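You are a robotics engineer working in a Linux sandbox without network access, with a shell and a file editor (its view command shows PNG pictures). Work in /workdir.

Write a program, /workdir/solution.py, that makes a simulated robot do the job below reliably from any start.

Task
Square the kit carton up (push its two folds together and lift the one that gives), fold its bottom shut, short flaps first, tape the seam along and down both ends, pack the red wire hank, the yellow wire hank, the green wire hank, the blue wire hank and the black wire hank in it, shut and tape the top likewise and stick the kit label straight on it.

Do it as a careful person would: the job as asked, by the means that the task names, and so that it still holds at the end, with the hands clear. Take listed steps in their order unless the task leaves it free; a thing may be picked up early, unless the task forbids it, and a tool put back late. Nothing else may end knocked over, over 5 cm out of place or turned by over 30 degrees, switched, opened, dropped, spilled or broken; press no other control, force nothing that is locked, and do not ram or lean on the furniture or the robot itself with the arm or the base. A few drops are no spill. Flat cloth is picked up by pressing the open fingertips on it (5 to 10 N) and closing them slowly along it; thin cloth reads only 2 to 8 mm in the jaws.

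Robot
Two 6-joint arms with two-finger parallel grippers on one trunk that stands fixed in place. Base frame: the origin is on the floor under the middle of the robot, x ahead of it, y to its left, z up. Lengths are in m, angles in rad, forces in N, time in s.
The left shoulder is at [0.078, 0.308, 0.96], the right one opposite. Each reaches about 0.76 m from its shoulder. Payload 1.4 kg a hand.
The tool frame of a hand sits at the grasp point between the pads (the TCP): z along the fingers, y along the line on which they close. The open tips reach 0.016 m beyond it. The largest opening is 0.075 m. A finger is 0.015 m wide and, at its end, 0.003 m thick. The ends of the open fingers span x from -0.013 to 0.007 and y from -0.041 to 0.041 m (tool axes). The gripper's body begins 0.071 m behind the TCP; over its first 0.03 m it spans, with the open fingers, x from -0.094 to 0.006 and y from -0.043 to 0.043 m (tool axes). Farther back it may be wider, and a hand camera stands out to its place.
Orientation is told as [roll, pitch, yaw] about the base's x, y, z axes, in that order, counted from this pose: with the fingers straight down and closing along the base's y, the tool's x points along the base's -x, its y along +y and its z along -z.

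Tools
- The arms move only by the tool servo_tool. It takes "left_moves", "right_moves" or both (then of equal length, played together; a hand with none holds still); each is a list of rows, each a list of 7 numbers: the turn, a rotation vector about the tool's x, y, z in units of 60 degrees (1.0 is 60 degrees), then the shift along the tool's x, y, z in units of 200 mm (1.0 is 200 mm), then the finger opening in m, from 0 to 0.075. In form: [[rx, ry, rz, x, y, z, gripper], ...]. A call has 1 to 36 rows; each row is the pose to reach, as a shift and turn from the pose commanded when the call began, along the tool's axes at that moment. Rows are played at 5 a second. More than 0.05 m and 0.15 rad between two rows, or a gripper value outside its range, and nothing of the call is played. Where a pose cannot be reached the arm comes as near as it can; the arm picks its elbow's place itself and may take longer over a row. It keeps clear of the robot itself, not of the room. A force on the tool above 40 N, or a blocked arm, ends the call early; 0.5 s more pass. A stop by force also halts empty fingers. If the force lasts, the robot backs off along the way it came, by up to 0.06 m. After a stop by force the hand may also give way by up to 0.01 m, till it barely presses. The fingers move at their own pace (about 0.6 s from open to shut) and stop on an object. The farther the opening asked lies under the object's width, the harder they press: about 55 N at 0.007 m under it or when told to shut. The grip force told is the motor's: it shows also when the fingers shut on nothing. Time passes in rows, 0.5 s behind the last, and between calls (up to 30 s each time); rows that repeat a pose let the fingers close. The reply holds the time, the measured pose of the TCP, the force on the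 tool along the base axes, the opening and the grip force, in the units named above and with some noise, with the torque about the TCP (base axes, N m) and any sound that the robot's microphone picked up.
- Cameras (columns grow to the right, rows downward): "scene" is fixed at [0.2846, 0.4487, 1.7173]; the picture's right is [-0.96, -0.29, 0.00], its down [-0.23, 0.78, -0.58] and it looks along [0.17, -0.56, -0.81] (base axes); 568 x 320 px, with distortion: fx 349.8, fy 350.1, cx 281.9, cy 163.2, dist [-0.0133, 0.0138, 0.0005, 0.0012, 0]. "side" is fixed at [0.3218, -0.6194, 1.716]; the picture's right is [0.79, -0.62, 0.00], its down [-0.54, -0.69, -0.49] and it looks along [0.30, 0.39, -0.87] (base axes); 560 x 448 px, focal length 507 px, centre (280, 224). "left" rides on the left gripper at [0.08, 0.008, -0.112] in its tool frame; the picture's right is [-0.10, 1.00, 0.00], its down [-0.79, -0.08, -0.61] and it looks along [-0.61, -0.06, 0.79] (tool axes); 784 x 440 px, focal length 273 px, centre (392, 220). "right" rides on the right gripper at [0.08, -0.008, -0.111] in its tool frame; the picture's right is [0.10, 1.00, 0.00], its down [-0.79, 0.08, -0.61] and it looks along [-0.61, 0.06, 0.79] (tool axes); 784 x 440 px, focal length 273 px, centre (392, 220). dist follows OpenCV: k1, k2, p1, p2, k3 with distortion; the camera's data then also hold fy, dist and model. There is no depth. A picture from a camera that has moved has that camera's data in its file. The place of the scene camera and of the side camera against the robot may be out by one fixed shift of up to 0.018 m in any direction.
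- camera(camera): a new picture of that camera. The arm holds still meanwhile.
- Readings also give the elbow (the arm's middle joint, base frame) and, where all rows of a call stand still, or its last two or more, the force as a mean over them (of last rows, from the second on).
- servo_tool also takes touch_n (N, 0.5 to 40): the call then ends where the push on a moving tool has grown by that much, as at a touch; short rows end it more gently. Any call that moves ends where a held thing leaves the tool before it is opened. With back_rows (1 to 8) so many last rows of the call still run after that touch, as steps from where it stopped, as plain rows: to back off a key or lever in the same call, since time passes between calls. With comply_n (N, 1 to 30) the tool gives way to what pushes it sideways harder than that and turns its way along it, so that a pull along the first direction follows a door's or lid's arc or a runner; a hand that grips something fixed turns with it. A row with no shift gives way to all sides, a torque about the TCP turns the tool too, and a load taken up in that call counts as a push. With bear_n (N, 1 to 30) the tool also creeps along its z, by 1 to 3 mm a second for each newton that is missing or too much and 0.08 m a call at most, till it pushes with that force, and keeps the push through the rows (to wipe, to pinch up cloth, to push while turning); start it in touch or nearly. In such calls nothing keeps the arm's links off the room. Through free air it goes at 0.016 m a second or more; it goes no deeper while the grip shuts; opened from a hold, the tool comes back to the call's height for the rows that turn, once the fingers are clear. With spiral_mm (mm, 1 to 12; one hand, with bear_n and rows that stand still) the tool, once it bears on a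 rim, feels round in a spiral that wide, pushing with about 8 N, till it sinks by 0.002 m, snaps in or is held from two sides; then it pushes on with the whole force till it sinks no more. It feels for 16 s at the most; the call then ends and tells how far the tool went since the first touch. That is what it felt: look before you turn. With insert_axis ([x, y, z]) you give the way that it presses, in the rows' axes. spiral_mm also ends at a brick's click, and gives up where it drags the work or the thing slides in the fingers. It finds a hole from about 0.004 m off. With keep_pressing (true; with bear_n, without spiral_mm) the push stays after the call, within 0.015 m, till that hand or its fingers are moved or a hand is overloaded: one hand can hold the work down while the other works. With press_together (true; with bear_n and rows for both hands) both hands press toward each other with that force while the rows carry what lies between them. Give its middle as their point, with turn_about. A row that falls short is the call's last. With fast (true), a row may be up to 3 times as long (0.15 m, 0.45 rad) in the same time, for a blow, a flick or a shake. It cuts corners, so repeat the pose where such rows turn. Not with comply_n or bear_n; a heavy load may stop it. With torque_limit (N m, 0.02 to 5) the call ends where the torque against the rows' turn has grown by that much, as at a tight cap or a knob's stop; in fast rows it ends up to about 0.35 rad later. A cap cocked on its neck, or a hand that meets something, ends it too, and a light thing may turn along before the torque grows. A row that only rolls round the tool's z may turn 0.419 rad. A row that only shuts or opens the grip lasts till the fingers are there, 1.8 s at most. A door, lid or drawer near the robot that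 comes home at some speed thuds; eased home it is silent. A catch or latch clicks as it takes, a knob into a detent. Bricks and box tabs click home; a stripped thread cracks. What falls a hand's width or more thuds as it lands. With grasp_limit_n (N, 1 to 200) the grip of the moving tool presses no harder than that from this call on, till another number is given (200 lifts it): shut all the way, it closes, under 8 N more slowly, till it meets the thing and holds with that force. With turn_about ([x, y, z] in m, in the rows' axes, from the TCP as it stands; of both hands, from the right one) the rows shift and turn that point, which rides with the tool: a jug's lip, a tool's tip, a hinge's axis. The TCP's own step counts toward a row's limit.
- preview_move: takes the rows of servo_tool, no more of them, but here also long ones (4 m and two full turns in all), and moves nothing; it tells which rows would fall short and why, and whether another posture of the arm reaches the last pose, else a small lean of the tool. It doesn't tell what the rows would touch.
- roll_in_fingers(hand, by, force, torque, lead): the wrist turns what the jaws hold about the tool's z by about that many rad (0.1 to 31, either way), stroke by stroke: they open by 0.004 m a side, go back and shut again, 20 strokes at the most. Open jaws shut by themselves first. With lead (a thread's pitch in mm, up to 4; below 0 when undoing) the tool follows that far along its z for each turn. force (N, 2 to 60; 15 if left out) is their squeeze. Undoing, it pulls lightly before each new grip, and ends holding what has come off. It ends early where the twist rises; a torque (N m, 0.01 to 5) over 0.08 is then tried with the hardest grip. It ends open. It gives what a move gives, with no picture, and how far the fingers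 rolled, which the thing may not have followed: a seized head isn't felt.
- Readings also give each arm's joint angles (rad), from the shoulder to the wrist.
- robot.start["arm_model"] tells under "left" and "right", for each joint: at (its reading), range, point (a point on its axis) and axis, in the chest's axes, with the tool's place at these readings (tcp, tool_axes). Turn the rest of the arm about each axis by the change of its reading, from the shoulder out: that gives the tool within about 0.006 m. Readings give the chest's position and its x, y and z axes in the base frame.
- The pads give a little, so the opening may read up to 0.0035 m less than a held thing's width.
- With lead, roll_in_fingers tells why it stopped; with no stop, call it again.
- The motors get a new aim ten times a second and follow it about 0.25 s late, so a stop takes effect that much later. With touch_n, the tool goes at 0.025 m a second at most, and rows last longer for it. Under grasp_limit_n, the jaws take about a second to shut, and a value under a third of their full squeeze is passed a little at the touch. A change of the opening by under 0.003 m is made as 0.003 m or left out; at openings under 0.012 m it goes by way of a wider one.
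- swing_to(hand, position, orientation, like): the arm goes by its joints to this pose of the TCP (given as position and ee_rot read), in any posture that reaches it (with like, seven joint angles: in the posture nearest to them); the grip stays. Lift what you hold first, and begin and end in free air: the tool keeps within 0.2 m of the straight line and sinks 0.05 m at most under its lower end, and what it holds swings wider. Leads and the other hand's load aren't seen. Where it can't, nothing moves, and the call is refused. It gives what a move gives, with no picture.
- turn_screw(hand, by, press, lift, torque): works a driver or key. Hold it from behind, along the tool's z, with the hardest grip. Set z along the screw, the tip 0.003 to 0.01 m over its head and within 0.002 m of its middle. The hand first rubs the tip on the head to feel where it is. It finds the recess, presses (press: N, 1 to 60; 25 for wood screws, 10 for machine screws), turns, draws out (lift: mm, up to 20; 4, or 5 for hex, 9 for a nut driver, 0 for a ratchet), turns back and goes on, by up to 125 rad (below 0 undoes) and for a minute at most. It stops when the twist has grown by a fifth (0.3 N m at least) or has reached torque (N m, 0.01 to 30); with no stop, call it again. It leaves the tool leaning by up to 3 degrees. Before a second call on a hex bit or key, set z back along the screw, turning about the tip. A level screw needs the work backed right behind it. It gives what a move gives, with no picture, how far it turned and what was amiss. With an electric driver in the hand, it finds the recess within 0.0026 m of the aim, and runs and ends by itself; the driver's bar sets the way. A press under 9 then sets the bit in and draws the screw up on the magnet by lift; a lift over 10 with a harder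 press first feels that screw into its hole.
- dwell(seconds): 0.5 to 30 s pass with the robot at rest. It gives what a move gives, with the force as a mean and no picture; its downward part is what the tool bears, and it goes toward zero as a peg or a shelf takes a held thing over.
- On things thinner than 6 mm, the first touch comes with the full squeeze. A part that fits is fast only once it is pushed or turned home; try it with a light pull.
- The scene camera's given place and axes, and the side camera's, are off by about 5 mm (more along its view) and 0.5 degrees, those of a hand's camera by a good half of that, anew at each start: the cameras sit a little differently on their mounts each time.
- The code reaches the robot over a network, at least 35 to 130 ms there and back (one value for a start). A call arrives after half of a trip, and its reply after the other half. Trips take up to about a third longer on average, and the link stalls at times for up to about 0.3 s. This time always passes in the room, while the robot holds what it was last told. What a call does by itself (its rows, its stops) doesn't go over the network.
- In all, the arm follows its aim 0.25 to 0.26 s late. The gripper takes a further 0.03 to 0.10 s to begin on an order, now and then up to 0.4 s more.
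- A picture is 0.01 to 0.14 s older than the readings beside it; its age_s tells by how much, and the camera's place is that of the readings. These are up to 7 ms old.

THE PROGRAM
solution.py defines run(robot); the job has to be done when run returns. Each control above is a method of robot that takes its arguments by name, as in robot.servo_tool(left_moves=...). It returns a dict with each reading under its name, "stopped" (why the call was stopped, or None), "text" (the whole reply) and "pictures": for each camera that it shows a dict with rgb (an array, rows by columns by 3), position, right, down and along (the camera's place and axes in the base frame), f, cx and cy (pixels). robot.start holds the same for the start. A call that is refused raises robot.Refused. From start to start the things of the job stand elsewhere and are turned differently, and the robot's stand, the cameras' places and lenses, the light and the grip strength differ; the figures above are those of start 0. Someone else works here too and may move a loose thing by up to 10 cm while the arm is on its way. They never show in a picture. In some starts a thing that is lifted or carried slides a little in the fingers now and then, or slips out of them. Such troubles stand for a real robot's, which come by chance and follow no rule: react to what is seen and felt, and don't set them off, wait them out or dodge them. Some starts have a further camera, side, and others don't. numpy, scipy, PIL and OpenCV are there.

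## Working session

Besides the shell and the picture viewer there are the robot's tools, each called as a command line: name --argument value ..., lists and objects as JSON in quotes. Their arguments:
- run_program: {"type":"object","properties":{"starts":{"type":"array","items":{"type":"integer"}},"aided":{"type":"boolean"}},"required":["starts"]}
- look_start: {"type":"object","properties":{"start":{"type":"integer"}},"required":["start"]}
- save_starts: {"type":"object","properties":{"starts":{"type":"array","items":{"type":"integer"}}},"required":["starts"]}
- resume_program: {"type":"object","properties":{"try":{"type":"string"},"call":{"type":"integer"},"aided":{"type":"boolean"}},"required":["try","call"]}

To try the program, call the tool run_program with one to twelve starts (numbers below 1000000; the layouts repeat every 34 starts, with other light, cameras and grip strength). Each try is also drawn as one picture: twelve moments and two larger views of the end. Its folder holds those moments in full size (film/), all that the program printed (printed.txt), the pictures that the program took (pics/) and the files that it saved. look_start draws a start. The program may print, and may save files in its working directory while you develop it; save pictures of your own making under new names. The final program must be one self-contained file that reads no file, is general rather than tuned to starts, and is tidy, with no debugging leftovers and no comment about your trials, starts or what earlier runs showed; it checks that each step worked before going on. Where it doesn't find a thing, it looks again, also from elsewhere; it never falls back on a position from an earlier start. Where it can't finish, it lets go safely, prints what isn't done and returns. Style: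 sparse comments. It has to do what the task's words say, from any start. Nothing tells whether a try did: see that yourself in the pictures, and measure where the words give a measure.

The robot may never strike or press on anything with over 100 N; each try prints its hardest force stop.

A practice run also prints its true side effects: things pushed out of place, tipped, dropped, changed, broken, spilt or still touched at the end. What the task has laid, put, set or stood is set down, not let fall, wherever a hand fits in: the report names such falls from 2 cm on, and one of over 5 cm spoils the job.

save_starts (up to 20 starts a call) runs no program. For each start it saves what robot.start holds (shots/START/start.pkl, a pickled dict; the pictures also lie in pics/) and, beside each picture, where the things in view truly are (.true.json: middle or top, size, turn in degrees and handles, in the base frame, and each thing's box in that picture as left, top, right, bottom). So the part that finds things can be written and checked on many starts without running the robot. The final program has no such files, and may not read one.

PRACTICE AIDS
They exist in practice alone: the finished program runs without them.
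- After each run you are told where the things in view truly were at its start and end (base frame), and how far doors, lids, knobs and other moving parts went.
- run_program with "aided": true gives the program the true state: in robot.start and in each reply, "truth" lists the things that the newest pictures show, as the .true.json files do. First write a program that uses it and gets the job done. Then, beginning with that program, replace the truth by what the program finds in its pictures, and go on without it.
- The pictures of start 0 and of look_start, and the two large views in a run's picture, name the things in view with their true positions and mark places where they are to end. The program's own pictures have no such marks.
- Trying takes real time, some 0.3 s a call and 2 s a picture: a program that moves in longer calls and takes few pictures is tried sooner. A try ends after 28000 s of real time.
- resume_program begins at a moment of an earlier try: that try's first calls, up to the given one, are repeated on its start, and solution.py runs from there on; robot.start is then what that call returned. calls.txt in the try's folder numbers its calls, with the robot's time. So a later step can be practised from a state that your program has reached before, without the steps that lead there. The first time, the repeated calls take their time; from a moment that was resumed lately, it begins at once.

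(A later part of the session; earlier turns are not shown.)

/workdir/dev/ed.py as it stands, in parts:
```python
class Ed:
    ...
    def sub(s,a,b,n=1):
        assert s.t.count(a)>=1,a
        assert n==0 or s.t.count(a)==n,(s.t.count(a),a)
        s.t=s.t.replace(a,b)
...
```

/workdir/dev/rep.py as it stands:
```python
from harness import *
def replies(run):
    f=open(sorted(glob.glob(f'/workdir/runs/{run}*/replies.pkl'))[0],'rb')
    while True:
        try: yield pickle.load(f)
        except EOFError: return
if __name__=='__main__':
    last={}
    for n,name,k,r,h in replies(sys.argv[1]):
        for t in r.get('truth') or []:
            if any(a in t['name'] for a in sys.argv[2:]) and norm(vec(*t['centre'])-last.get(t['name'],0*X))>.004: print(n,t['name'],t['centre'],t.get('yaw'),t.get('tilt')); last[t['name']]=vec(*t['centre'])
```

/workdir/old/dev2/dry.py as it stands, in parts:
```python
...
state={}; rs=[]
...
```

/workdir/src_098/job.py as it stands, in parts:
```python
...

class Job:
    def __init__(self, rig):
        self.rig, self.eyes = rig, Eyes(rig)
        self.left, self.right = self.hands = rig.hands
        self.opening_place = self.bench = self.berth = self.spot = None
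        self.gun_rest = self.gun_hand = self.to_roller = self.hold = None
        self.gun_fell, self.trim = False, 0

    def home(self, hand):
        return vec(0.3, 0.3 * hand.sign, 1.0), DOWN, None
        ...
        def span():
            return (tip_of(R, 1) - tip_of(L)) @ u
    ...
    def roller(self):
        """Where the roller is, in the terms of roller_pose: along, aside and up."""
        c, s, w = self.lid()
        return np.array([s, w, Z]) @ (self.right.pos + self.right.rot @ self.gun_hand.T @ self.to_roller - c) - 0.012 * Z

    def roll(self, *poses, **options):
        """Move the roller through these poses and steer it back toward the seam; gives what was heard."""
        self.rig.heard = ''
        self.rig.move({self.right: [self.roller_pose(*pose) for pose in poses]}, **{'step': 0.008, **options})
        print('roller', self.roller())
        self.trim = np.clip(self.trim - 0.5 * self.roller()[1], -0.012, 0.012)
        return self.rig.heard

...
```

```bash
cd /workdir; sed -n 520,1033p src/job.py
```

```text
            return cross(Z, eyes.carton.along()) if long else eyes.carton.along(Y)

        def on(hand, *args, **more):
            c = at_height(eyes.carton.origin, self.hinge_height() + BOARD * long)
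            return self.finger_on_flap(hand, c, across(), (WIDE if long else LONG) / 2, *args, **more)
        for _ in range(4):
            self.carry_box(place, seam, exactly=long)
            if self.confirm({h: on(h, 0, out=0.04, up=0.08) for h in self.hands}, self.hinge_height() + 0.12):
                break
        rig.move({h: [on(h, 0, out=0.03, up=0.07)] for h in self.hands})
        left_to_do = self.hands
        for _ in range(4):
            rest = {h: np.degrees(eyes.carton.bend(h.sign * across())) for h in left_to_do}
            going = [h for h in left_to_do if rest[h] > max(rest.values()) - 25]
            rig.move({h: [on(h, 0, out=0.02), on(h, max(rest[h] - 10, 0), out=0.02)] for h in going})
            rig.settle(*going)
            for sweep in np.linspace(1 / 16, 1, 16).reshape(4, 4):
                if going:
                    rig.move({h: [on(h, rest[h] + k * (most - rest[h]), min(k * most / 3, 7.5 if long else 5)) for k in sweep]
                              for h in going}, step=0.012)
                    stalled = [h for h in going if max((h.p - h.pos) @ unit(h.push[:3]), h.pos[2] - h.p[2]) > 0.022]
                    going = [h for h in going if h not in stalled]
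                    if stalled:
                        rig.move({h: [on(h, 0, out=0.02, up=0.01)] for h in stalled}, step=0.015)
            left_to_do = [h for h in left_to_do if h not in going]
            if not left_to_do:
                return on
            for h in going:
                eyes.carton.state[eyes.carton.flap(h.sign * across())] = rad(most)
            eyes.see_carton(eyes.carton)
        rig.move({h: [on(h, 0, out=0.02, up=0.02), on(h, 0, out=0.04, up=0.08)] for h in self.hands}, step=0.015)

    def fold_short(self):
        """Fold the short flaps so far in that they spring back to level."""
        rig, eyes = self.rig, self.eyes
        place, seam = (self.berth, -self.left.arm.outward(self.berth)) if eyes.carton.sealed else (self.bench, Y)
        for _ in range(3):
            on = self.fold_pair(False, 157, place, seam)
            if on:
                rig.call('dwell', seconds=5)
                rig.move({h: [on(h, 125), on(h, 100), on(h, 70, up=0.04)] for h in self.hands}, step=0.012)
            folded = copy(eyes.carton)
            folded.state[[4, 6]] = rad(87)
            self.overlook(folded.origin, 0.27)
            self.locate(folded, eyes.carton)
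            if eyes.carton.state[[4, 6]].min() > rad(76):
                return
        raise Failed('the short flaps do not stay folded')

    def lid(self):
        """Middle of the shut flaps' top, the seam's direction and the one to its left."""
        box = self.eyes.carton
        return at_height(box.origin, self.hinge_height() + 0.005), box.along(), cross(Z, box.along())

    def bar(self, across, up=0.0, force=0.0, along=-0.06, lean=62):
        """The shut left fingers, laid from the left onto the top of the box."""
        c, s, w = self.lid()
        slant = np.interp(self.spot[0], (0.42, 0.465), (-0.1, 0.3))
        return tip(c + along * s + across * w + (up + 0.003) * Z, tool_axes(leaning(-w, lean) + slant * s, x=-s), 0, -force * Z)

    def hold_down(self, ahead=0.0):
        self.rig.go(self.left, push=self.left.firmly(ahead * self.lid()[1] - Z))

    def fold_long(self):
        """Shut the long flaps and leave the left fingers lying across both."""
        rig, eyes, L, R = self.rig, self.eyes, self.left, self.right
        for _ in range(3):
            if self.fold_pair(True, 92, self.spot, seam_at(R, self.spot, eyes.carton.sealed)):
                w, shut = self.lid()[2], copy(eyes.carton)
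                rig.move({L: [self.bar(0.025, 0.008, 2, -0.005, 40), self.bar(0.02, 0.008, 2), self.bar(-0.015, 0.007, 2), self.bar(-0.015, 0, 3)]}, step=0.015)
                self.hold_down()
                rig.move({R: [(R.p + 0.04 * Z - 0.03 * w, None, None), (R.p + 0.1 * Z - 0.12 * w, None, OPEN)]})
                shut.state[4:] = np.pi / 2
                if eyes.see_carton(shut, most=0.35) and eyes.carton.state[4:].min() > rad(78):
                    return
                self.let_go_of_lid()
            self.sprung_open()
            if eyes.carton.state[[4, 6]].min() < rad(84) and eyes.carton.state[[5, 7]].max() < rad(25):
                self.fold_short()
        raise Failed('the long flaps cannot be shut')

    def let_go_of_lid(self):
        L = self.left
        self.rig.move({L: [(L.p + 0.025 * Z, None, None), self.bar(0.18, 0.12, lean=35)]})

    def sprung_open(self):
        """Find the box again after its long flaps were let go."""
        shapes = [copy(self.eyes.carton) for _ in range(4)]
        for shape, angles in zip(shapes, product((45, 10), (45, 10))):
            shape.state[[5, 7]] = rad(angles)
        self.overlook(shapes[0].origin, 0.27)
        if not self.eyes.find_carton(shapes):
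            self.locate(*shapes)

    def gun_pose(self, gun, up=0.0):
        return gun.origin + gun.axes @ GRIP + up * Z, gun.axes @ on_handle()

    def has_gun(self):
        return 0.016 < self.right.opening < 0.028

    def take_gun(self):
        """Grip it by its handle and bring it over the box; lay it back and grip anew if it slides in the fingers."""
        rig, eyes, R = self.rig, self.eyes, self.right
        for attempt in range(8):
            gun = eyes.gun
            rig.travel({R: [(*self.gun_pose(gun, 0.13), OPEN)]})
            rig.settle(R)
            if not eyes.see_fixture('gun', eyes.find_gun):
                rig.travel({R: [self.gaze(R, gun.origin + 0.05 * (attempt % 3 - 1) * Y, 0.33)]})
                eyes.see_fixture('gun', eyes.find_gun)
                continue
            print('gun moved', eyes.gun.state - gun.state)
            if gun.gap(eyes.gun) > 0.02:
                continue
            if not self.gun_rest or not self.gun_fell and self.gun_rest.gap(eyes.gun) > 0.035:
                self.gun_rest = eyes.gun
            rig.go(R, *self.gun_pose(eyes.gun, 0.06))
            rig.settle(R)
            rig.go(R, *self.gun_pose(eyes.gun), step=0.015)
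            rig.go(R, g=0, hold=3)
            if self.has_gun():
                butt, self.gun_fell = eyes.butt(), False
                ahead, _, up = (R.pos - eyes.gun.origin) @ eyes.gun.axes
                grip, lean = vec(ahead, GRIP[1], up + 0.0035), np.degrees(np.arcsin(R.rot[:, 2] @ eyes.gun.axes[:, 0]))
                self.gun_hand, self.to_roller = on_handle(lean), ROLLER - grip
                R.weight = 4.5, self.gun_hand.T @ (vec(-0.005, -0.01, 0.026) - grip)
                rig.go(R, R.p + 0.2 * Z)
                rig.travel({R: [self.roller_pose(0.13, 0.02, 28)]})
                slid = eyes.butt() - butt
                print('slid', slid, grip, lean)
                if self.has_gun() and np.less(np.abs(slid), (32, 18)).all():
                    self.gun_hand = on_handle(lean + slid[0] / 8)
                    return
                self.put_gun_back()
            else:
                rig.go(R, g=OPEN, hold=3)
                rig.go(R, R.p + 0.1 * Z)
        raise Failed('the tape gun cannot be gripped')

    def put_gun_back(self):
        rig, R = self.rig, self.right
        p, rot = self.gun_pose(self.gun_rest)
        rig.travel({R: [(p + 0.24 * Z, rot, None), (p + 0.12 * Z, rot, None)]})
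        if self.has_gun():
            rig.go(R, p + 0.02 * Z)
            rig.settle(R)
            rig.go(R, p - 0.002 * Z, step=0.005)
        R.weight, self.gun_fell = None, not self.has_gun()
        if not self.gun_fell:
            rig.go(R, p, hold=2)
            rig.go(R, g=0.06, hold=3)
        rig.go(R, p + 0.12 * Z, g=0.06)

    def roller_pose(self, along, up, tilt, down=0, ahead=0, aside=0.0):
        """Waypoint with the gun's roller on the seam, pressing down and ahead with these forces."""
        c, s, w = self.lid()
        e1, e2 = leaning(s, tilt), leaning(s, tilt + 90)
        G, force = np.column_stack([e1, e2, cross(e1, e2)]), ahead * s - down * Z
        lever = G @ self.to_roller
        return c + along * s + (aside + self.trim) * w + (0.012 + up) * Z - lever, G @ self.gun_hand, None, np.r_[force, cross(lever, force)]

    def roller(self):
        """Where the roller is, in the terms of roller_pose: along, aside and up."""
        c, s, w = self.lid()
        return np.array([s, w, Z]) @ (self.right.pos + self.right.rot @ self.gun_hand.T @ self.to_roller - c) - 0.012 * Z

    def roll(self, *poses, **options):
        """Move the roller through these poses and steer it back toward the seam; gives what was heard."""
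        self.rig.heard = ''
        self.rig.move({self.right: [self.roller_pose(*pose) for pose in poses]}, **{'step': 0.008, **options})
        print('roller', self.roller())
        self.trim = np.clip(self.trim - 0.5 * self.roller()[1], -0.012, 0.012)
        return self.rig.heard

    def tape_far_half(self, push):
        """Stick the end on the far wall, roll up it and onto the seam. True if tape is heard to run off there."""
        rig, box, L, R, s = self.rig, self.eyes.carton, self.left, self.right, self.lid()[1]
        self.trim = 0
        rig.move({R: [self.roller_pose(0.13, -0.066, 17)]}, step=0.02)
        rig.settle(R)
        self.hold_down(0.35)
        self.roll((0.112, -0.066, 17), (0.112, -0.066, 17, 0, -push, -0.004), step=0.006, hold=3)
        box.state[:2] += np.clip(self.roller()[0] - 0.113, -0.025, 0) * s[:2]
        held = L.pos
        self.roll((0.112, -0.032, 20, -1.5, -push))
        self.roll((0.112, -0.018, 21, -2), (0.115, 0.012, 25), (0.095, 0.012, 25))
        self.trim = 0
        heard = self.roll((0.093, 0.003, 25, 3), (0.09, 0, 25, 7, 0, 0.002), (0.07, 0, 26, 7, -2))
        heard += self.roll((0.045, 0, 29, 7, -2), (0.042, 0, 29, 7, 0))
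        box.state[:2] += (L.pos - held) @ s * s[:2]
        return 'rip' in heard

    def tape_near_half(self):
        """Make way with the left hand, roll on and down the near wall, and tip the blade in."""
        rig, L, R = self.rig, self.left, self.right
        rig.move({L: [self.bar(-0.015, 0.022), self.bar(0.05, 0.022), self.bar(0.05, 0.004), self.bar(0.05, 0, 3)]}, step=0.015)
        self.hold_down()
        self.roll((0.01, 0, 33, 7, -2))
        self.roll((-0.03, 0, 39, 7, -2))
        self.roll((-0.075, 0, 46, 7, -2))
        edge = -0.125
        self.roll((-0.095, 0, 49, 4, -2), (edge, 0.002, 50, 0, -1.5))
        while self.roller()[0] > -0.124 and edge > -0.15:
            edge -= 0.007
            self.roll((edge, 0.002, 50, 0, -1.5))
        self.hold_down(-0.3)
        self.trim = 0
        self.roll((edge + 0.003, -0.022, 50, 2, -1), (-0.112, -0.026, 50, 2, 1, 0.003), (-0.112, -0.028, 50, 1, 4, 0.008))
        for up in (-0.046, -0.068):
            self.roll((-0.112, up, 50, 2, 4, 0.008))
        for tilt in (38, 33, 28):
            if 'snap' in self.roll((-0.112, -0.068, tilt, 0, 4, -0.006), swing=0.04, hold=2):
                break
        rig.move({R: [self.roller_pose(-0.135, -0.062, 38), self.roller_pose(-0.135, 0.03, 30)]}, step=0.02)
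        self.let_go_of_lid()

    def tail_tint(self, view, end):
        """How much redder that end wall is under the seam than beside it."""
        c, s, w = self.lid()
        wall = np.array([[c + 0.1 * end * s + b * w - d * Z for d in np.linspace(0.012, 0.03, 12)] for b in np.linspace(-0.05, 0.05, 41)])
        redness = view.sample(view.redness, view.project(wall)).mean(1)
        print('tail', redness[16:25].mean() - np.percentile(redness, 25))
        return redness[16:25].mean() - np.percentile(redness, 25)

    def tape_shows(self):
        """True if the lid is shut and tape shows all along the seam and down both end walls."""
        rig, eyes, L, R = self.rig, self.eyes, self.left, self.right
        c, s, w = self.lid()
        self.fly({R: (c - 0.17 * s - 0.04 * w + 0.1 * Z, facing(s, 10), OPEN), L: self.gaze(L, c + 0.06 * w)}, c[2] + 0.08)
        if not eyes.see_carton(eyes.carton):
            return False
        c, s, w = self.lid()
        seam = np.array([c + a * s + b * w for a in np.linspace(-0.09, 0.09, 19) for b in (-0.008, 0.008)])
        covered = np.any([view.shows('tape', seam) for view in eyes.views.values()], 0).mean()
        print('cover', covered)
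        if covered < 0.9 or self.tail_tint(eyes.views['right'], -1) < 0.14:
            return False
        beyond, out = c + 0.16 * s + 0.06 * w + 0.035 * Z, R.arm.outward(c + 0.16 * s + 0.06 * w)
        sidelong = turn(out, rad(20)) @ facing(out, 30) @ turn(Z, -rad(100))
        rig.travel({R: [(beyond - 0.1 * s + 0.06 * Z, sidelong, 0), (beyond, sidelong, 0)]}, hold=2)
        view = eyes.look('right')[0]
        rig.travel({R: [(beyond - 0.1 * s + 0.06 * Z, sidelong, 0)]})
        return self.tail_tint(view, 1) > 0.05

    def seal(self):
        rig, eyes, L, R = self.rig, self.eyes, self.left, self.right
        for push in (6, 6.5, 7, 7):
            self.take_gun()
            if self.tape_far_half(push):
                self.tape_near_half()
                self.put_gun_back()
                if self.tape_shows():
                    return
            else:
                rig.move({R: [self.roller_pose(0.06, 0.04, 28)]}, step=0.02)
                self.put_gun_back()
                if eyes.see_carton(eyes.carton, most=0.35) and norm(eyes.carton.origin - self.spot) < 0.025:
                    continue
                self.let_go_of_lid()
            self.overlook(eyes.carton.origin, 0.27)
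            if eyes.see_carton(eyes.carton) and eyes.carton.state[4:].min() > rad(78):
                self.carry_box(self.spot, seam_at(R, self.spot, eyes.carton.sealed), exactly=True)
                self.fly({L: self.bar(-0.015, 0.06), R: self.home(R)}, self.hinge_height() + 0.08)
                rig.move({L: [self.bar(-0.015, 0.005), self.bar(-0.015, 0, 3)]}, step=0.015)
                self.hold_down()
            else:
                self.sprung_open()
                self.fold_long()
        raise Failed('the tape does not lie as it should')

    def tip_over(self):
        """Hang the box between two fingertips, so that it swings onto its far end wall, and set it down."""
        rig, eyes = self.rig, self.eyes

        def through(*steps, **options):
            rig.move({h: [at_wall(h, middle, ahead, *more) for middle, *more in steps] for h in self.hands}, **options)
        for _ in range(5):
            if eyes.carton.rest == 'on end':
                return
            c, ahead, across = self.lid()
            if not self.confirm({h: at_wall(h, c - 0.06 * ahead + 0.05 * Z, ahead, 0.06) for h in self.hands}):
                continue
            c, ahead, across = self.lid()
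            start = at_height(c, TABLE + 0.102) - 0.06 * ahead
            end = at_height(c, TABLE + 0.158) + max(-0.025, eyes.front + 0.1 - c[0]) * ahead
            through((start, 0.02))
            rig.settle(*self.hands)
            through((start,), (start, 0, 8), step=0.006, hold=2)
            through((start + 0.05 * Z + 0.015 * ahead, 0, 8), (start + 0.09 * Z + 0.025 * ahead, 0, 8),
                    (start + 0.122 * Z + 0.025 * ahead, 0, 8), (end + 0.06 * Z + 0.015 * ahead, 0, 8), step=0.012, hold=3)
            through((end + 0.02 * Z + 0.015 * ahead, 0, 8), (end, 0, 8), step=0.008)
            through((end, 0, 1), (end, 0.025), (end + 0.09 * Z, 0.06), step=0.015)
            self.locate(Carton('on end', end, heading(across), sealed=True, give=(2, 4, 4)), eyes.carton)
        raise Failed('the box cannot be turned over')

    def set_upright(self):
        """Take the box that lies on its end wall by the upper flap and stand it on its bottom."""
        rig, L, R = self.rig, self.left, self.right
        for _ in range(5):
            box = self.eyes.carton
            if box.rest == 'upright':
                return
            u, v = -box.axes.T[:2]

            def pitch(angle):
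                return turn(u, -rad(angle)) @ tool_axes(v * np.cos(rad(10)) - u * np.sin(rad(10)), x=u)
            grip = at_height(box.origin, TABLE + 0.205) + 0.01 * u - 0.097 * v
            back = -0.05 * pitch(25)[:, 2]
            if not self.confirm({L: (vec(0.36, 0.15, 1.02), DOWN, None), R: (grip + back + 0.06 * u + 0.04 * Z, pitch(40), 0.05)}):
                continue
            rig.go(R, grip + back, pitch(25))
            rig.settle(R)
            rig.go(R, grip)
            rig.go(R, g=0, hold=4)
            out = L.arm.outward(self.berth)
            top = at_height(self.berth, TABLE + 0.147) + 0.102 * out
            hang = turn(Z, heading(out) - heading(v)) @ pitch(90)
            rig.move({R: [(grip + 0.05 * Z + 0.03 * v, pitch(45), 0), (grip + 0.04 * Z + 0.08 * v, pitch(80), 0), (top + 0.08 * Z, hang, 0)]})
            rig.go(R, top, step=0.01)
            rig.go(R, g=0.04, hold=3)
            rig.go(R, top + 0.08 * Z)
            self.locate(Carton('upright', self.berth, heading(out), sealed=True, give=(2, 6, 6)), box)
        raise Failed('the box cannot be stood on its bottom')

    def put_in(self, along, across, height):
        """Lower the held hank into the box, the hand's camera astride a long flap."""
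        rig, L, box = self.rig, self.left, self.eyes.carton
        side = np.sign(across) * cross(Z, box.along(box.origin - L.arm.base))
        self.over(L, box.origin, tool_axes(leaning(box.along(box.origin - L.arm.base), 20), x=side), None, 1.0)
        self.eyes.see_carton(box)
        box = self.eyes.carton
        if L.opening < THINNEST:
            return
        out = box.along(box.origin - L.arm.base)
        side = np.sign(across) * cross(Z, out)
        slot = at_height(box.origin, TABLE + height) + along * out + abs(across) * side
        for lean in range(12 * (along > 0), 36, 2):
            R = tool_axes(leaning(out, lean) + (0.03 if abs(across) > 0.03 else -0.18) * side, x=side)
            if L.arm.ik(*tip(slot, R)[:2])[1] > 0.05:
                break
        entry = np.clip(0.09 * np.tan(rad(lean)) - along, -0.01, 0.025) * out
        way = [tip(at_height(slot, TABLE + z) + k * entry - back * side, R)
               for z, k, back in ((0.19, 1, 0.025), (0.14, 1, 0.022), (0.095, 1, 0.003), (0.06, 1, 0), (height, 0, 0))]
        rig.move({L: way[:1]}, step=0.015)
        rig.move({L: way[1:]}, step=0.012)
        rig.go(L, g=min(L.opening + 0.012, OPEN), hold=2)
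        rig.move({L: way[3::-1]}, step=0.02)

    def shows_in_box(self, colour):
        L, box = self.left, self.eyes.carton
        self.rig.move({L: [(at_height(L.p, max(L.p[2], SAFE)), None, OPEN), (at_height(box.origin - 0.025 * L.R[:, 0], SAFE), None, None)]})
        floor = box.origin + sheet((0.085, 0.055), box.state[2], 41) + 0.025 * Z
        view = self.eyes.look('left')[0]
        print('in box', colour, [round(100 * view.shows(c, floor).mean()) for c in COLOURS])
        return view.shows(colour, floor).mean() > 0.02

    def pack(self):
        eyes, L, R = self.eyes, self.left, self.right
        for colour, slot in zip(COLOURS, SLOTS):
            for _ in range(5):
                self.carry_box(self.berth, -L.arm.outward(self.berth))
                watch = self.gaze(R, eyes.carton.origin - 0.08 * Y + 0.08 * Z, 0.3)
                if norm(R.p - watch[0]) > 0.03:
                    self.fly({R: watch})
                if self.take_hank(colour, SAFE) is R:
                    self.park(R, colour, [block(p, SAFE, radius=0.125) for p in (eyes.carton.origin, self.spot)], SAFE)
                    continue
                self.put_in(*slot)
                if self.shows_in_box(colour):
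                    break
                self.find_hank(colour, L)
            else:
                raise Failed(f'the {colour} hank cannot be put in')
            del eyes.hanks[colour]

    def label_pose(self, hold, up, slope, g=0.0):
        """Waypoint of the hand that lays the label on the flap at its side, the label's far end first."""
        hand, roll, skew = hold
        c, s, w = self.lid()
        toward, hanging = turn(Z, rad(skew)) @ s, 0.08 * turn(w, rad(slope + 2)) @ s
        ahead = min(-up / hanging[2], 1) ** 2 * (0.08 * s - hanging * LEVEL) - 0.035 * s
        return tip(c + 0.032 * hand.sign * w + ahead + up * Z, turn(w, rad(slope)) @ tool_axes(toward, x=roll * cross(Z, toward)), g, None, -roll)

    def label_grip(self):
        """The hand, with its roll and skew against the label, that best pinches the label's end and lays it; and its pose."""
        label, lid = self.eyes.label, self.lid()[0][2]
        end = at_height(label.origin, LABEL_Z) - 0.034 * label.axes[:, 0]
        blocks, points, options = self.eyes.carton.blocks() + label.blocks()[:1], hand_points(0.026), []
        points = points[(points[:, 2] < -0.02) & (points[:, 2] > -0.15)]
        for hand, roll, pitch, skew in product(self.hands, (1, -1), (15, 25, 35, 45, 55), (-45, -30, -15, 0, 15, 30)):
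            toward = turn(Z, rad(skew)) @ label.axes[:, 0]
            p, R = tip(end, tool_axes(leaning(toward, 90 - pitch), x=roll * cross(Z, toward)))[:2]
            laying = [self.label_pose((hand, roll, skew), *how)[:2] for how in ((0.017, 44), (0.1, 40), (0.012, 80))]
            margin = min(hand.arm.ik(*pose)[1] for pose in [(p, R), (p - 0.03 * R[:, 2], R), (p + 0.06 * Z, R), *laying])
            room = min(clearance(p + points @ R.T, blocks).min(), (laying[0][0] + points @ laying[0][1].T)[:, 2].min() - lid + 0.01)
            options.append((pitch + 0.8 * abs(skew) + 300 * short_of(margin, 0.15) + 3000 * short_of(room, 0.016), (hand, roll, skew), end, R))
        print('grip', min(options, key=lambda o: o[0])[0])
        return min(options, key=lambda o: o[0])[1:]

    def see_label(self):
        """Look at the feeder and the box: True if the label is on the feeder."""
        eyes, L, R = self.eyes, self.left, self.right
        self.fly({L: self.gaze(L, at_height(eyes.label.origin, LABEL_Z) + 0.05 * Y), R: self.gaze(R, self.lid()[0] - 0.05 * Y)})
        return eyes.see_fixture('label', eyes.find_label)

    def take_label(self):
        rig, eyes = self.rig, self.eyes
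        for _ in range(5):
            label, (hold, end, R) = eyes.label, self.label_grip()
            hand, other = hold[0], self.hands[hold[0] is self.left]
            print(hand.side, hold[1:], np.degrees(np.arcsin(-R[2, 2])))
            self.fly({other: self.gaze(other, self.lid()[0] + 0.28 * other.sign * Y)})
            self.fly({hand: tip(end - 0.03 * R[:, 2] + 0.12 * Z, R, 0.026)})
            rig.move({hand: [tip(end - 0.03 * R[:, 2] + 0.05 * Z, R)]}, step=0.02)
            rig.settle(hand)
            if not eyes.see_fixture('label', eyes.find_label):
                self.see_label()
            elif label.gap(eyes.label) < 0.015:
                break
        else:
            raise Failed('the label is not to be seen on the feeder')
        print('label moved', eyes.label.state - label.state)
        end, R = end + eyes.label.origin - label.origin, turn(Z, eyes.label.state[2] - label.state[2]) @ R
        rig.move({hand: [tip(end - 0.03 * R[:, 2], R)]}, step=0.015)
        rig.settle(hand)
        rig.move({hand: [tip(end, R)]}, step=0.008)
        rig.go(hand, g=0, hold=3)
        rig.move({hand: [tip(end + up * Z + ahead * R[:, 2] * LEVEL, R) for up, ahead in ((0.02, 0.003), (0.05, 0.01), (0.11, 0))]}, step=0.008)
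        self.hold = hold

    def lay_label(self):
        """Lay it down; the open fingers, tipped steeply, peel off its glue."""
        rig, hold = self.rig, self.hold
        hand = hold[0]
        rig.travel({hand: [self.label_pose(hold, 0.11, 40)]})
        self.eyes.see_carton(self.eyes.carton)
        rig.move({hand: [self.label_pose(hold, up, 40) for up in (0.11, 0.07)]}, step=0.015)
        rig.settle(hand)
        rig.move({hand: [self.label_pose(hold, up, slope) for up, slope in ((0.05, 40), (0.04, 40), (0.028, 42), (0.016, 44))]}, step=0.006)
        rig.move({hand: [self.label_pose(hold, up, slope, 0.016) for up, slope in ((0.016, 44), (0.014, 60), (0.009, 80))]}, step=0.003)
        back = -0.02 * self.lid()[1]
        rig.move({hand: [(hand.p + 0.02 * Z + back / 2, None, None), (hand.p + 0.08 * Z + back, None, None)]}, step=0.008)

    def label_on_lid(self):
        self.overlook(self.eyes.carton.origin, 0.25)
        self.locate()
        c, s, w = self.lid()
        views, label = self.eyes.look(), Label(*(c + 0.032 * self.hold[0].sign * w)[:2], heading(s))
        label.height = c[2]
        return label if self.eyes.borne_out(label.search(views, step=0.012).refine(views), views) else None

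    def rub_label(self, label):
        rig, R, (s, w) = self.rig, self.right, label.axes.T[:2]

        def on(along, across, up=0.0, force=0.0):
            return tip(at_height(label.origin, label.height + 0.002 + up) + along * s + across * w, facing(s, 12), 0, -force * Z)
        self.fly({self.left: self.home(self.left), R: on(0, 0, 0.05)})
        strokes = (0, 0), (0.04, 0), (0.04, 0.018), (-0.04, 0.018), (-0.04, -0.018), (0.04, -0.018), (0.03, 0), (-0.04, 0)
        rig.move({R: [on(0, 0, 0.01), on(0, 0)] + [on(*p, 0, 6) for p in strokes] + [on(-0.04, 0, 0.01), on(-0.04, 0, 0.06)]}, step=0.008)

    def stick_label(self):
        for _ in range(4):
            if self.see_label():
                self.locate()
                self.take_label()
            if self.hold:
                self.lay_label()
                label = self.label_on_lid()
                if label:
                    self.rub_label(label)
                    label = self.label_on_lid() or label
                    skew = abs(wrap(label.state[2] - self.eyes.carton.state[2], np.pi))
                    print('skew', np.degrees(skew))
                    if skew > rad(10):
                        raise Failed('the label sits askew')
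                    return
        raise Failed('the label is not on the box')

    def finish(self):
        self.fly({h: self.home(h) for h in self.hands})

    def let_go(self):
        """Put down what the hands hold and draw them clear."""
        if self.right.weight:
            self.put_gun_back()
        for hand in self.hands:
            if hand.g == 0 and hand.opening > THINNEST:
                self.rig.go(hand, at_height(hand.p, TABLE + 0.025), step=0.01, touch_n=8)
            self.rig.go(hand, g=max(hand.g, min(hand.opening + 0.02, OPEN)), hold=3)
        self.finish()


STEPS = (('find the things', Job.survey, Job.plan),
         ('square the carton up', Job.clear_hanks, Job.square_up, Job.stand_up),
         ('fold its bottom shut', Job.fold_short, Job.fold_long),
         ('tape its bottom', Job.seal),
         ('pack the hanks', Job.tip_over, Job.set_upright, Job.pack),
         ('fold its top shut', Job.fold_short, Job.fold_long),
         ('tape its top', Job.seal),
         ('stick the label on', Job.stick_label, Job.finish))


def run(robot):
    job = Job(Rig(robot))
    for k, (_, *actions) in enumerate(STEPS):
        try:
            for action in actions:
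                action(job)
        except (Failed, robot.Refused) as trouble:
            print(f'Stopped, as {trouble}. Not done:', ', '.join(step[0] for step in STEPS[k:]))
            with suppress(Failed, robot.Refused):
                job.let_go()
            return
    print('The kit is packed, taped and labelled.')
```

```bash
cd /workdir; cat src/motion.py; cat dev/harness.py
```

```text
from kin import *

DRY_FRICTION = vec(0.006, -0.004, 0.019, 0.020, 0.0175, 0.017)
LOAD_FRICTION = vec(0, 0.08, 0, 0.09, 0.07, 0)
BIAS = vec(0, -0.001, -0.004, 0, 0, 0)
STIFFNESS = vec(80, 80, 80, 10, 10, 10)
OPEN, LONGEST_LEAD = 0.075, 0.062


class Hand:
    """One arm: its goal (p, R, g), the joint command that makes up for friction and load, and the readings."""

    def __init__(self, side, reply):
        self.side, self.sign = side, SIDES[side]
        self.told, self.arm = Arm(side), Arm(side)
        self.g, self.weight = OPEN, None
        self.read(reply)
        self.resync()
        self.exact = True

    def read(self, reply):
        s = self.side
        self.q = self.told.ik(vec(*reply[s + '_position']), from_rpy(reply[s + '_ee_rot']))[0]
        self.pos, self.rot = self.arm.tcp(self.q)
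        self.force = vec(*reply.get(s + '_mean force', reply[s + '_wrist_force']))
        self.opening = reply[s + '_opening']

    def resync(self, command=None):
        """After a stop, the robot's command is the pose at which it stopped."""
        self.p, self.R = self.pos, self.rot
        self.goal, self.command = self.q, self.q if command is None else command
        self.slack, self.push = np.zeros((2, 6))
        self.exact = False

    def calibrate(self, errors):
        self.arm = Arm(self.side, errors)
        self.p, self.R = self.arm.tcp(self.goal)
        self.pos, self.rot = self.arm.tcp(self.q)

    def friction(self, q):
        """How far each joint stays behind its command."""
        return DRY_FRICTION + LOAD_FRICTION * np.abs(levers(q)) * (1.2 if self.weight else 1)

    def sag(self, q, push=np.zeros(6)):
        """Joint offsets that carry what the hand holds and give a push at the TCP."""
        if self.weight:
            newtons, centre = self.weight
            push = push + np.r_[newtons * Z, cross(self.arm.tcp(q)[1] @ centre, newtons * Z)]
        return self.arm.jacobian(q).T @ push / STIFFNESS + BIAS

    def firmly(self, direction):
        """The hardest push that way at which the arm does not count as blocked."""
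        J = self.arm.jacobian(self.goal)[:3]
        return direction * LONGEST_LEAD / norm(J @ (J.T @ direction / STIFFNESS))


def blend(a, b, t):
    return a[0] + (b[0] - a[0]) * t, a[1] @ exp_rot(log_rot(a[1].T @ b[1]) * t), b[2], a[3] + (b[3] - a[3]) * t


def steps_between(a, b, step, swing):
    return max(norm(b[0] - a[0]) / step, norm(log_rot(a[1].T @ b[1])) / swing)


class Rig:
    def __init__(self, robot):
        self.robot = robot
        self.left, self.right = self.hands = Hand('left', robot.start), Hand('right', robot.start)
        self.heard = ''

    def call(self, name, **args):
        reply = getattr(self.robot, name)(**args)
        if 'left_position' in reply:
            self.left.read(reply)
            self.right.read(reply)
        self.heard += str(reply.get('heard', ''))
        return reply

    def play(self, plans, **options):
        """plans: {hand: [(joint command, opening), ...]}. True if all of it was played."""
        rows = {h: [] for h in plans}
        last = {h: h.command for h in plans}
        for i in range(len(next(iter(plans.values())))):
            aim = {h: np.clip(plan[i][0], Q_LOW + 0.01, Q_HIGH - 0.01) for h, plan in plans.items()}
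            n = int(max(steps_between(h.told.tcp(last[h]), h.told.tcp(aim[h]), 0.046, 0.14) for h in plans)) + 1
            for h in plans:
                rows[h] += [(last[h] + (aim[h] - last[h]) * (k + 1) / n, plans[h][i][1]) for k in range(n)]
            last = aim
        total = len(next(iter(rows.values())))
        size = int(np.ceil(total / np.ceil(total / 36)))
        for first in range(0, total, size):
            moves = {}
            for h in plans:
                p0, R0 = h.told.tcp(h.command)
                poses = [(*h.told.tcp(q), g) for q, g in rows[h][first:first + size]]
                moves[h.side + '_moves'] = [np.r_[log_rot(R0.T @ R) * 3 / np.pi, R0.T @ (p - p0) * 5, g].tolist()
                                            for p, R, g in poses]
            idle = {h: h.q for h in self.hands if h not in plans}
            reply = self.call('servo_tool', **moves, **options)
            for h in plans:
                h.command, h.g = rows[h][first:first + size][-1]
            if reply['stopped']:
                for h in self.hands:
                    h.resync(idle.get(h))
                return False
            if 'out of reach' in reply['text']:
                for h in plans:
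                    h.resync()
                    self.swing(h, h.pos, h.rot)
                return False
        return True

    def move(self, paths, step=0.03, swing=0.12, hold=1, **options):
        """paths: {hand: [(p, R, g[, push]), ...]}, played together; None keeps a value."""
        poses = {h: [(h.p, h.R, h.g, h.push)] for h in paths}
        for i in range(max(map(len, paths.values()))):
            legs = {}
            for h, path in paths.items():
                a = poses[h][-1]
                b = path[i] if i < len(path) else a
                push = np.r_[b[3], np.zeros(6)][:6] if len(b) > 3 and b[3] is not None else np.zeros(6)
                legs[h] = a, (*(old if new is None else new for old, new in zip(a[:3], b)), push)
            n = max(1, int(np.ceil(max(steps_between(a, b, step, swing) for a, b in legs.values()) - 1e-6)))
            for h, (a, b) in legs.items():
                poses[h] += [blend(a, b, (k + 1) / n) for k in range(n)]
        poses = {h: [(p, h.arm.eased(p, R), *rest) for p, R, *rest in v[1:]] for h, v in poses.items()}
        solved = {h: [h.arm.ik(*pose[:2]) for pose in v] for h, v in poses.items()}
        for h, v in solved.items():
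            worst = int(np.argmin([margin for q, margin in v]))
            if v[worst][1] < -0.03:
                raise Failed(f'the {h.side} hand cannot reach {poses[h][worst][0].round(3)} {v[worst][0].round(2)}')
        plans = {h: [] for h in paths}
        for h, v in solved.items():
            for (q, margin), (p, R, g, push) in zip(v, poses[h]):
                friction = h.friction(q)
                h.slack = np.clip(h.slack + 6 * (q - h.goal), -friction, friction)
                h.goal, h.p, h.R, h.push = q, p, R, push
                plans[h].append((q + h.slack + h.sag(q, push), g))
            plans[h] += plans[h][-1:] * hold
        return self.play(plans, **options)

    def travel(self, paths, **options):
        """Like move, but by the joints from waypoint to waypoint, which keeps them within their ranges."""
        dense = {h: [] for h in paths}
        last = {h: (h.p, h.R) for h in paths}
        for i in range(max(map(len, paths.values()))):
            legs = {}
            for h, path in paths.items():
                p, R, g = path[min(i, len(path) - 1)][:3]
                p, R = last[h][0] if p is None else p, last[h][1] if R is None else R
                legs[h] = h.arm.ik(*last[h])[0], h.arm.ik(p, h.arm.eased(p, R))[0], g
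                last[h] = h.arm.tcp(legs[h][1])
            n = int(max(max(steps_between(h.arm.tcp(a), last[h], 0.034, 0.11), np.abs(b - a).max() / 0.2)
                        for h, (a, b, g) in legs.items())) + 1
            for h, (a, b, g) in legs.items():
                dense[h] += [(*h.arm.tcp(a + (b - a) * (k + 1) / n), g) for k in range(n)]
        done = self.move(dense, step=0.045, swing=0.14, **options)
        for h in paths:
            if not h.exact:
                self.swing(h, h.p, h.R)
        return done

    def go(self, hand, p=None, R=None, g=None, push=None, **options):
        return self.move({hand: [(p, R, g, push)]}, **options)

    def settle(self, *hands, tol=0.003, tries=2):
        """In free air, correct the command till the readings meet the goal."""
        for h in hands:
            if not h.exact:
                self.swing(h, h.p, h.R)
        for _ in range(tries):
            plans = {}
            for h in hands:
                if steps_between((h.pos, h.rot), (h.p, h.R), tol, 8 * tol) > 1:
                    miss, friction = h.goal - h.q, 0.9 * h.friction(h.goal)
                    lag = h.command - h.q - h.sag(h.goal)
                    h.slack = np.where(miss > 0.003, np.maximum(lag, friction),
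                                       np.where(miss < -0.003, np.minimum(lag, -friction), h.slack))
                    plans[h] = [(h.goal + h.slack + h.sag(h.goal), h.g)] * 2
            if not plans:
                return
            self.play(plans)

    def swing(self, hand, p, R):
        q = hand.arm.ik(p, R)[0]
        position, axes = hand.told.tcp(q)
        try:
            reply = self.call('swing_to', hand=hand.side, position=position.tolist(), orientation=to_rpy(axes).tolist())
        except self.robot.Refused:
            return
        hand.resync()
        if not reply['stopped']:
            hand.p, hand.R, hand.goal, hand.command, hand.exact = p, R, q, q, True
"""Development only: logging, checkpoints."""
import sys; sys.path[:0]=['/workdir/src','/workdir/dev']
import pickle,time,os,glob,json,re,traceback
from job import *
del run
import see,motion,job as jobmod
np.set_printoptions(precision=3,suppress=True,linewidth=200)
STD={'stopped','text','time_s','chest position','chest axes','truth','pictures','taken'}
def short(n): return ''.join(w[0] for w in n.replace('kit carton ','').replace('back','Kack').split()).upper()
def truth_line(tr):
    out=[];ang=[]
    for t in tr or []:
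        if t['name']=='kit carton': out.append(f"C{t['centre']} yaw{t.get('yaw')} tilt{t.get('tilt')}")
        elif 'now' in t: ang.append(f"{short(t['name'])}={t['now']:.0f}") if abs(t['now'])>=0.5 and short(t['name']) not in('KW',) else 0
    return ' '.join(out+sorted(ang))
def tidy(o): return re.sub(r'(?<=\S) +(?=[\d\]-])',' ',o).replace('[ ','[')
def where(up=0):
    fs=[f for f in traceback.extract_stack() if f.filename.endswith(('job.py','solution.py')) and not (up and f.name in('fly','over','confirm','roll','through','land','hold_down'))]
    return f'{fs[-1].name}:{fs[-1].lineno}' if fs else ''
class LogRig(Rig):
    def __init__(s,robot):
        super().__init__(robot); s.n=0; s.was={}; s.truth=robot.start.get('truth'); s.f=open('replies.pkl','wb'); s.seen=list(s.truth or [])
    def call(s,name,**k):
        s.n+=1
        try: r=super().call(name,**k)
        except s.robot.Refused as e:
            print(f'#{s.n} {name} REFUSED',e); raise
        pickle.dump((s.n,name,k,{a:b for a,b in r.items() if a!='pictures'},{h.side:dict(vars(h)) for h in s.hands}),s.f); s.f.flush()
        if r.get('truth'):
            s.truth=r['truth']; s.seen=[t for t in s.seen if t['name'] not in [u['name'] for u in s.truth]]+s.truth
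        if name=='camera':
            p=r['pictures'][k['camera']]
            cv2.imwrite(f"c{s.n:03d}_{k['camera']}.jpg",p['rgb'][:,:,::-1],[1,97])
            pickle.dump({a:b for a,b in p.items() if a!='rgb'},open(f"c{s.n:03d}_{k['camera']}.pkl",'wb'))
            o=f"#{s.n} cam {k['camera']}"
        else: o=f"#{s.n} t{r.get('time_s')} {where()} "+('' if name=='servo_tool' else name)
        for H in s.hands:
            h=H.side
            if (h+'_moves' in k or k.get('hand')==h or name=='dwell') and h+'_position' in r:
                o+=f" {h[0].upper()}{H.pos} F{H.force.round()} o{H.opening} e{((H.pos-H.p)*1000).round().astype(int)}{np.degrees(log_rot(H.rot@H.R.T)).round().astype(int)}"
        ex={a:b for a,b in r.items() if a not in STD and not a.startswith(('left_','right_')) and 'joints allow' not in a and a!='stops so far'}
        if r.get('stopped'): o+=f" STOP {r['stopped']}"
        if ex: o+=f" {ex}"
        tl=truth_line(r.get('truth'))
        cur=dict(re.findall(r'([A-Z]+)=(-?\d+)',tl)); head=re.match(r'C\[.*?tilt\S+',tl); cur['C']=head[0] if head else s.was.get('C','')
        num=lambda t:vec(*map(float,re.findall(r'-?\d+\.?\d*',t)))
        new={k:v for k,v in cur.items() if v and (k not in s.was or np.abs((num(v)-num(s.was[k]))*((1e3,1e3,1e3,1,1) if k=='C' else 1)).max()>1.5)}
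        if new: o+='  | '+' '.join(v if k=='C' else f'{k}={v}' for k,v in new.items()); s.was.update(new)
        print(tidy(o),flush=True); return r
def T(rig,name): return [t for t in rig.truth or [] if name in t['name']]
class Keep(pickle.Pickler):
    def persistent_id(s,o): return 'rig' if isinstance(o,Rig) else 'eyes' if isinstance(o,Eyes) else o.side if isinstance(o,Hand) else None
def save(job):
    rig=job.rig
    Keep(open(f'ck{rig.n}.pkl','wb')).dump((rig.n,rig.heard,[vars(h) for h in rig.hands],{k:v for k,v in vars(job.eyes).items() if k!='views'},vars(job))); print('CHECKPOINT',rig.n)
def restore(job,ck):
    rig=job.rig
    class Take(pickle.Unpickler):
        def persistent_load(s,k): return {'rig':rig,'eyes':job.eyes,'left':rig.left,'right':rig.right}[k]
    rig.n,rig.heard,hands,eyes,own=Take(open(sorted(glob.glob(f'/workdir/runs/{ck[0]}*/ck{ck[1]}.pkl'))[0],'rb')).load()
    for h,d in zip(rig.hands,hands): vars(h).update(d)
    vars(job.eyes).update(eyes); vars(job).update(own)
    if 'back' in eyes and 'board' not in eyes: job.eyes.board=[block(vec(eyes['back']+.15,-.17,0),TABLE+.1,X,(.15,.25))]
def _print(*a,**k): builtins.print(*[round(float(x),3) if isinstance(x,float) else x for x in a],**k)
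import builtins; see.print=jobmod.print=_print
def play(robot,steps,ck=None,make=LogRig):
    if make is LogRig: sys.stdout=open('log.txt','w',buffering=1)
    job=Job(make(robot))
    if robot.start.get('truth') and not hasattr(Job,'tape0'):
        Job.tape0=Job.tape_far_half
        def tape(s,*a): snap(s,'scene'); return s.tape0(*a)
        Job.tape_far_half=tape
    if ck: restore(job,ck)
    for st in steps:
        name,*args=st if isinstance(st,tuple) else (st,); print('==',getattr(name,'__name__',name),*args)
        try: (name(job,*args) if callable(name) else getattr(job,name)(*args))
        except Exception as e:
            print(traceback.format_exc()[-900:]); print('FAILED',repr(e),file=sys.__stdout__); break
        save(job)
    return job
def report(job):
    E=job.eyes; th=job.rig.seen; o=''
    HK=[vec(*t['centre']) for t in th if 'hank' in t['name']]
    if HK: o+='hk '+' '.join(f"{c[:3]}{min(((p-h)[:2]*1000 for h in HK),key=norm).round().astype(int)}" for c,p in E.hanks.items())
    for t in th:
        a=rad(t.get('yaw',0)); u=az(a)
        if t['name']=='kit carton' and E.carton.rest=='lying': m,p=E.carton,vec(*t['centre'])+.0715*u
        elif 'gun' in t['name']: m,p=E.gun,vec(*t['centre'])+.0345*u+.008*cross(Z,u)
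        elif t['name']=='kit label': m,p,a=E.label,vec(*t['centre']),a+np.pi/2
        else: continue
        o+=f" {type(m).__name__}{(((m.state[:3]-p)@turn(Z,a))[:2]*1000).round().astype(int)}{np.degrees(wrap(m.state[2]-a)):.1f}"
    print(tidy(o))
def snap(job,*cams):
    for c in cams or ('left','right','scene'): job.rig.call('camera',camera=c)
def watch(job,where_,*cams):
    """take pictures after every move made in the named functions"""
    rig=job.rig; old=rig.play
    def play_(plans,**k):
        ok=old(plans,**k)
        if where().split(':')[0] in where_: snap(job,*cams)
        return ok
    rig.play=play_
def ends(job):
    """look at both end walls"""
    rig,L,R=job.rig,job.left,job.right; c,s,w=job.lid()
    rig.travel({R:[(c-.17*s-.04*w+.12*Z,facing(s,10),OPEN),(c-.17*s-.03*w-.01*Z,facing(s,10),OPEN)],
                L:[(L.p+.05*Z,None,None),(c+.15*s+.1*w+.05*Z,tool_axes(leaning(L.arm.outward(c+.15*s+.1*w),30),x=unit(w+.7*s)),OPEN)]})
    snap(job,'right','left')
    rig.travel({R:[(c-.17*s-.04*w+.12*Z,None,None)],L:[(L.p+.08*Z,None,None)]})
ALL=['survey',report,'plan','clear_hanks','square_up','stand_up','fold_short','fold_long','seal','tip_over','set_upright','pack','fold_short','fold_long','seal','stick_label','finish']
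def rest(name,second=False):
    i=[k for k,n in enumerate(ALL) if n==name][-1 if second else 0]; return ALL[i:]
def one_pass(job):
    job.take_gun(); print('HEARD',job.tape_far_half(6)); job.tape_near_half(); job.put_gun_back(); print('SHOWS',job.tape_shows())
```

```bash
cd /workdir/dev; cat ed.py; grep -n "tape_shows\|roll" dry.py | head; python - <<'E'
from ed import Ed
with Ed('job.py') as e:
    e.sub('''class Job:
''','''def roller_drift(along):
    """How far the gun's weight carries the roller aside from where the arm reads it."""
    return 0.03 * (0.05 - along)


class Job:
''')
    e.sub("(aside + self.trim) * w +", "(aside + self.trim - roller_drift(along)) * w +")
    e.sub('''        return np.array([s, w, Z]) @ (self.right.pos + self.right.rot @ self.gun_hand.T @ self.to_roller - c) - 0.012 * Z
''','''        p = np.array([s, w, Z]) @ (self.right.pos + self.right.rot @ self.gun_hand.T @ self.to_roller - c)
        return p + vec(0, roller_drift(p[0]), -0.012)
''')
    e.span('''        box.state[:2] += np.clip(self.roller()[0] - 0.113''','''        box.state[:2] += (L.pos - held) @ s * s[:2]''','''        self.roll((0.112, -0.032, 20, -1.5, -push))
        box.state[:2] += np.clip(self.roller()[0] - 0.112, -0.05, 0) * s[:2]
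        held = L.pos
        self.roll((0.112, -0.018, 21, -2), (0.115, 0.012, 25), (0.09, 0.012, 25))
        self.trim = 0
        heard = self.roll((0.088, 0.003, 25, 3), (0.085, 0, 25, 7, 0, 0.002))
        if self.roller()[2] < -0.012:
            return False
        heard += self.roll((0.07, 0, 26, 7, -2), (0.045, 0, 29, 7, -2), (0.042, 0, 29, 7, 0))
''')
E
sed -n '/def tape_far_half/,/def tape_near_half/p' ../src/job.py
```

```text
class Ed:
    def __init__(s,p): s.p='/workdir/src/'+p; s.t=open(s.p).read()
    def __enter__(s): return s
    def __exit__(s,e,*a):
        if e is None: open(s.p,'w').write(s.t)
    def sub(s,a,b,n=1):
        assert s.t.count(a)>=1,a
        assert n==0 or s.t.count(a)==n,(s.t.count(a),a)
        s.t=s.t.replace(a,b)
    def span(s,a,b,new):
        i=s.t.index(a); j=s.t.index(b,i+1) if b else len(s.t); s.t=s.t[:i]+new+s.t[j:]
27:    J.tape_shows=lambda:J.fly({J.right:(lambda c,s,w:(c-.17*s-.04*w+.1*Z,facing(s,10),OPEN))(*J.lid()),J.left:J.gaze(J.left,J.lid()[0]+.06*J.lid()[2])}) or True; oldr=J.roll; J.roll=lambda *a,**k:(oldr(*a,**k),'rip')[1]
    def tape_far_half(self, push):
        """Stick the end on the far wall, roll up it and onto the seam. True if tape is heard to run off there."""
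        rig, box, L, R, s = self.rig, self.eyes.carton, self.left, self.right, self.lid()[1]
        self.trim = 0
        rig.move({R: [self.roller_pose(0.13, -0.066, 17)]}, step=0.02)
        rig.settle(R)
        self.hold_down(0.35)
        self.roll((0.112, -0.066, 17), (0.112, -0.066, 17, 0, -push, -0.004), step=0.006, hold=3)
        self.roll((0.112, -0.032, 20, -1.5, -push))
        box.state[:2] += np.clip(self.roller()[0] - 0.112, -0.05, 0) * s[:2]
        held = L.pos
        self.roll((0.112, -0.018, 21, -2), (0.115, 0.012, 25), (0.09, 0.012, 25))
        self.trim = 0
        heard = self.roll((0.088, 0.003, 25, 3), (0.085, 0, 25, 7, 0, 0.002))
        if self.roller()[2] < -0.012:
            return False
        heard += self.roll((0.07, 0, 26, 7, -2), (0.045, 0, 29, 7, -2), (0.042, 0, 29, 7, 0))
        box.state[:2] += (L.pos - held) @ s * s[:2]
        return 'rip' in heard

    def tape_near_half(self):
```

```bash
cd /workdir/dev; python t61.py 098_start71 098_start78 2>&1 | cut -c1-170 | head -70
```

```text
98.71  114,2,-64/17 115,10,-24/22r 94,3,15/26 63,4,0/26r 35,7,-0/29r 1,9,-1/33r -42,15,-1/38rr -81,13,-1/46r -144,9,-16/47r -116,14,-34/50 -118,12,-55/50r -117,8,-78/50 -
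98.71  107,4,-65/15 108,4,-27/19rsr 98,1,17/26 63,2,-1/25r 35,10,-1/28r 4,10,-2/33r -37,9,-2/38r -80,8,-3/45rr -133,12,-7/48r -121,14,-46/46r -122,11,-64/47sr -122,13,-82
98.78  114,-4,-51/19r 112,-2,-21/21r 93,-3,20/26 54,-6,-0/24r 29,1,-1/27r -9,3,-1/31r -47,7,-2/37r -91,6,-2/45rr -149,5,-12/47 -119,10,-30/50 -119,5,-51/50 -119,4,-75/49 
98.78  112,1,-57/17r 112,2,-15/21r 89,-6,23/26 47,-6,-0/24r 21,-4,-1/27r -11,-0,-1/30r -51,5,-1/37r -93,3,-2/45rr -145,-2,-8/48 -120,8,-24/50 -119,-2,-50/49r -120,0,-72/4
98.78  115,0,-57/17r 113,2,-23/20r 100,-5,18/26 69,-9,-0/26r 40,-3,-1/28r 8,0,-1/32r -37,9,-1/38r -83,7,-1/46rr -135,6,-10/48r -120,9,-38/48r -120,4,-61/47r -118,8,-81/48
98.78  109,-5,-59/16r 109,-5,-21/20r 93,-1,22/26 50,1,-1/23r 24,-1,-1/26r -5,1,-1/31r -45,-1,-2/37r -88,-1,-3/44rr -141,3,-6/47 -120,6,-35/48r -119,2,-53/48 -121,1,-76/48
```

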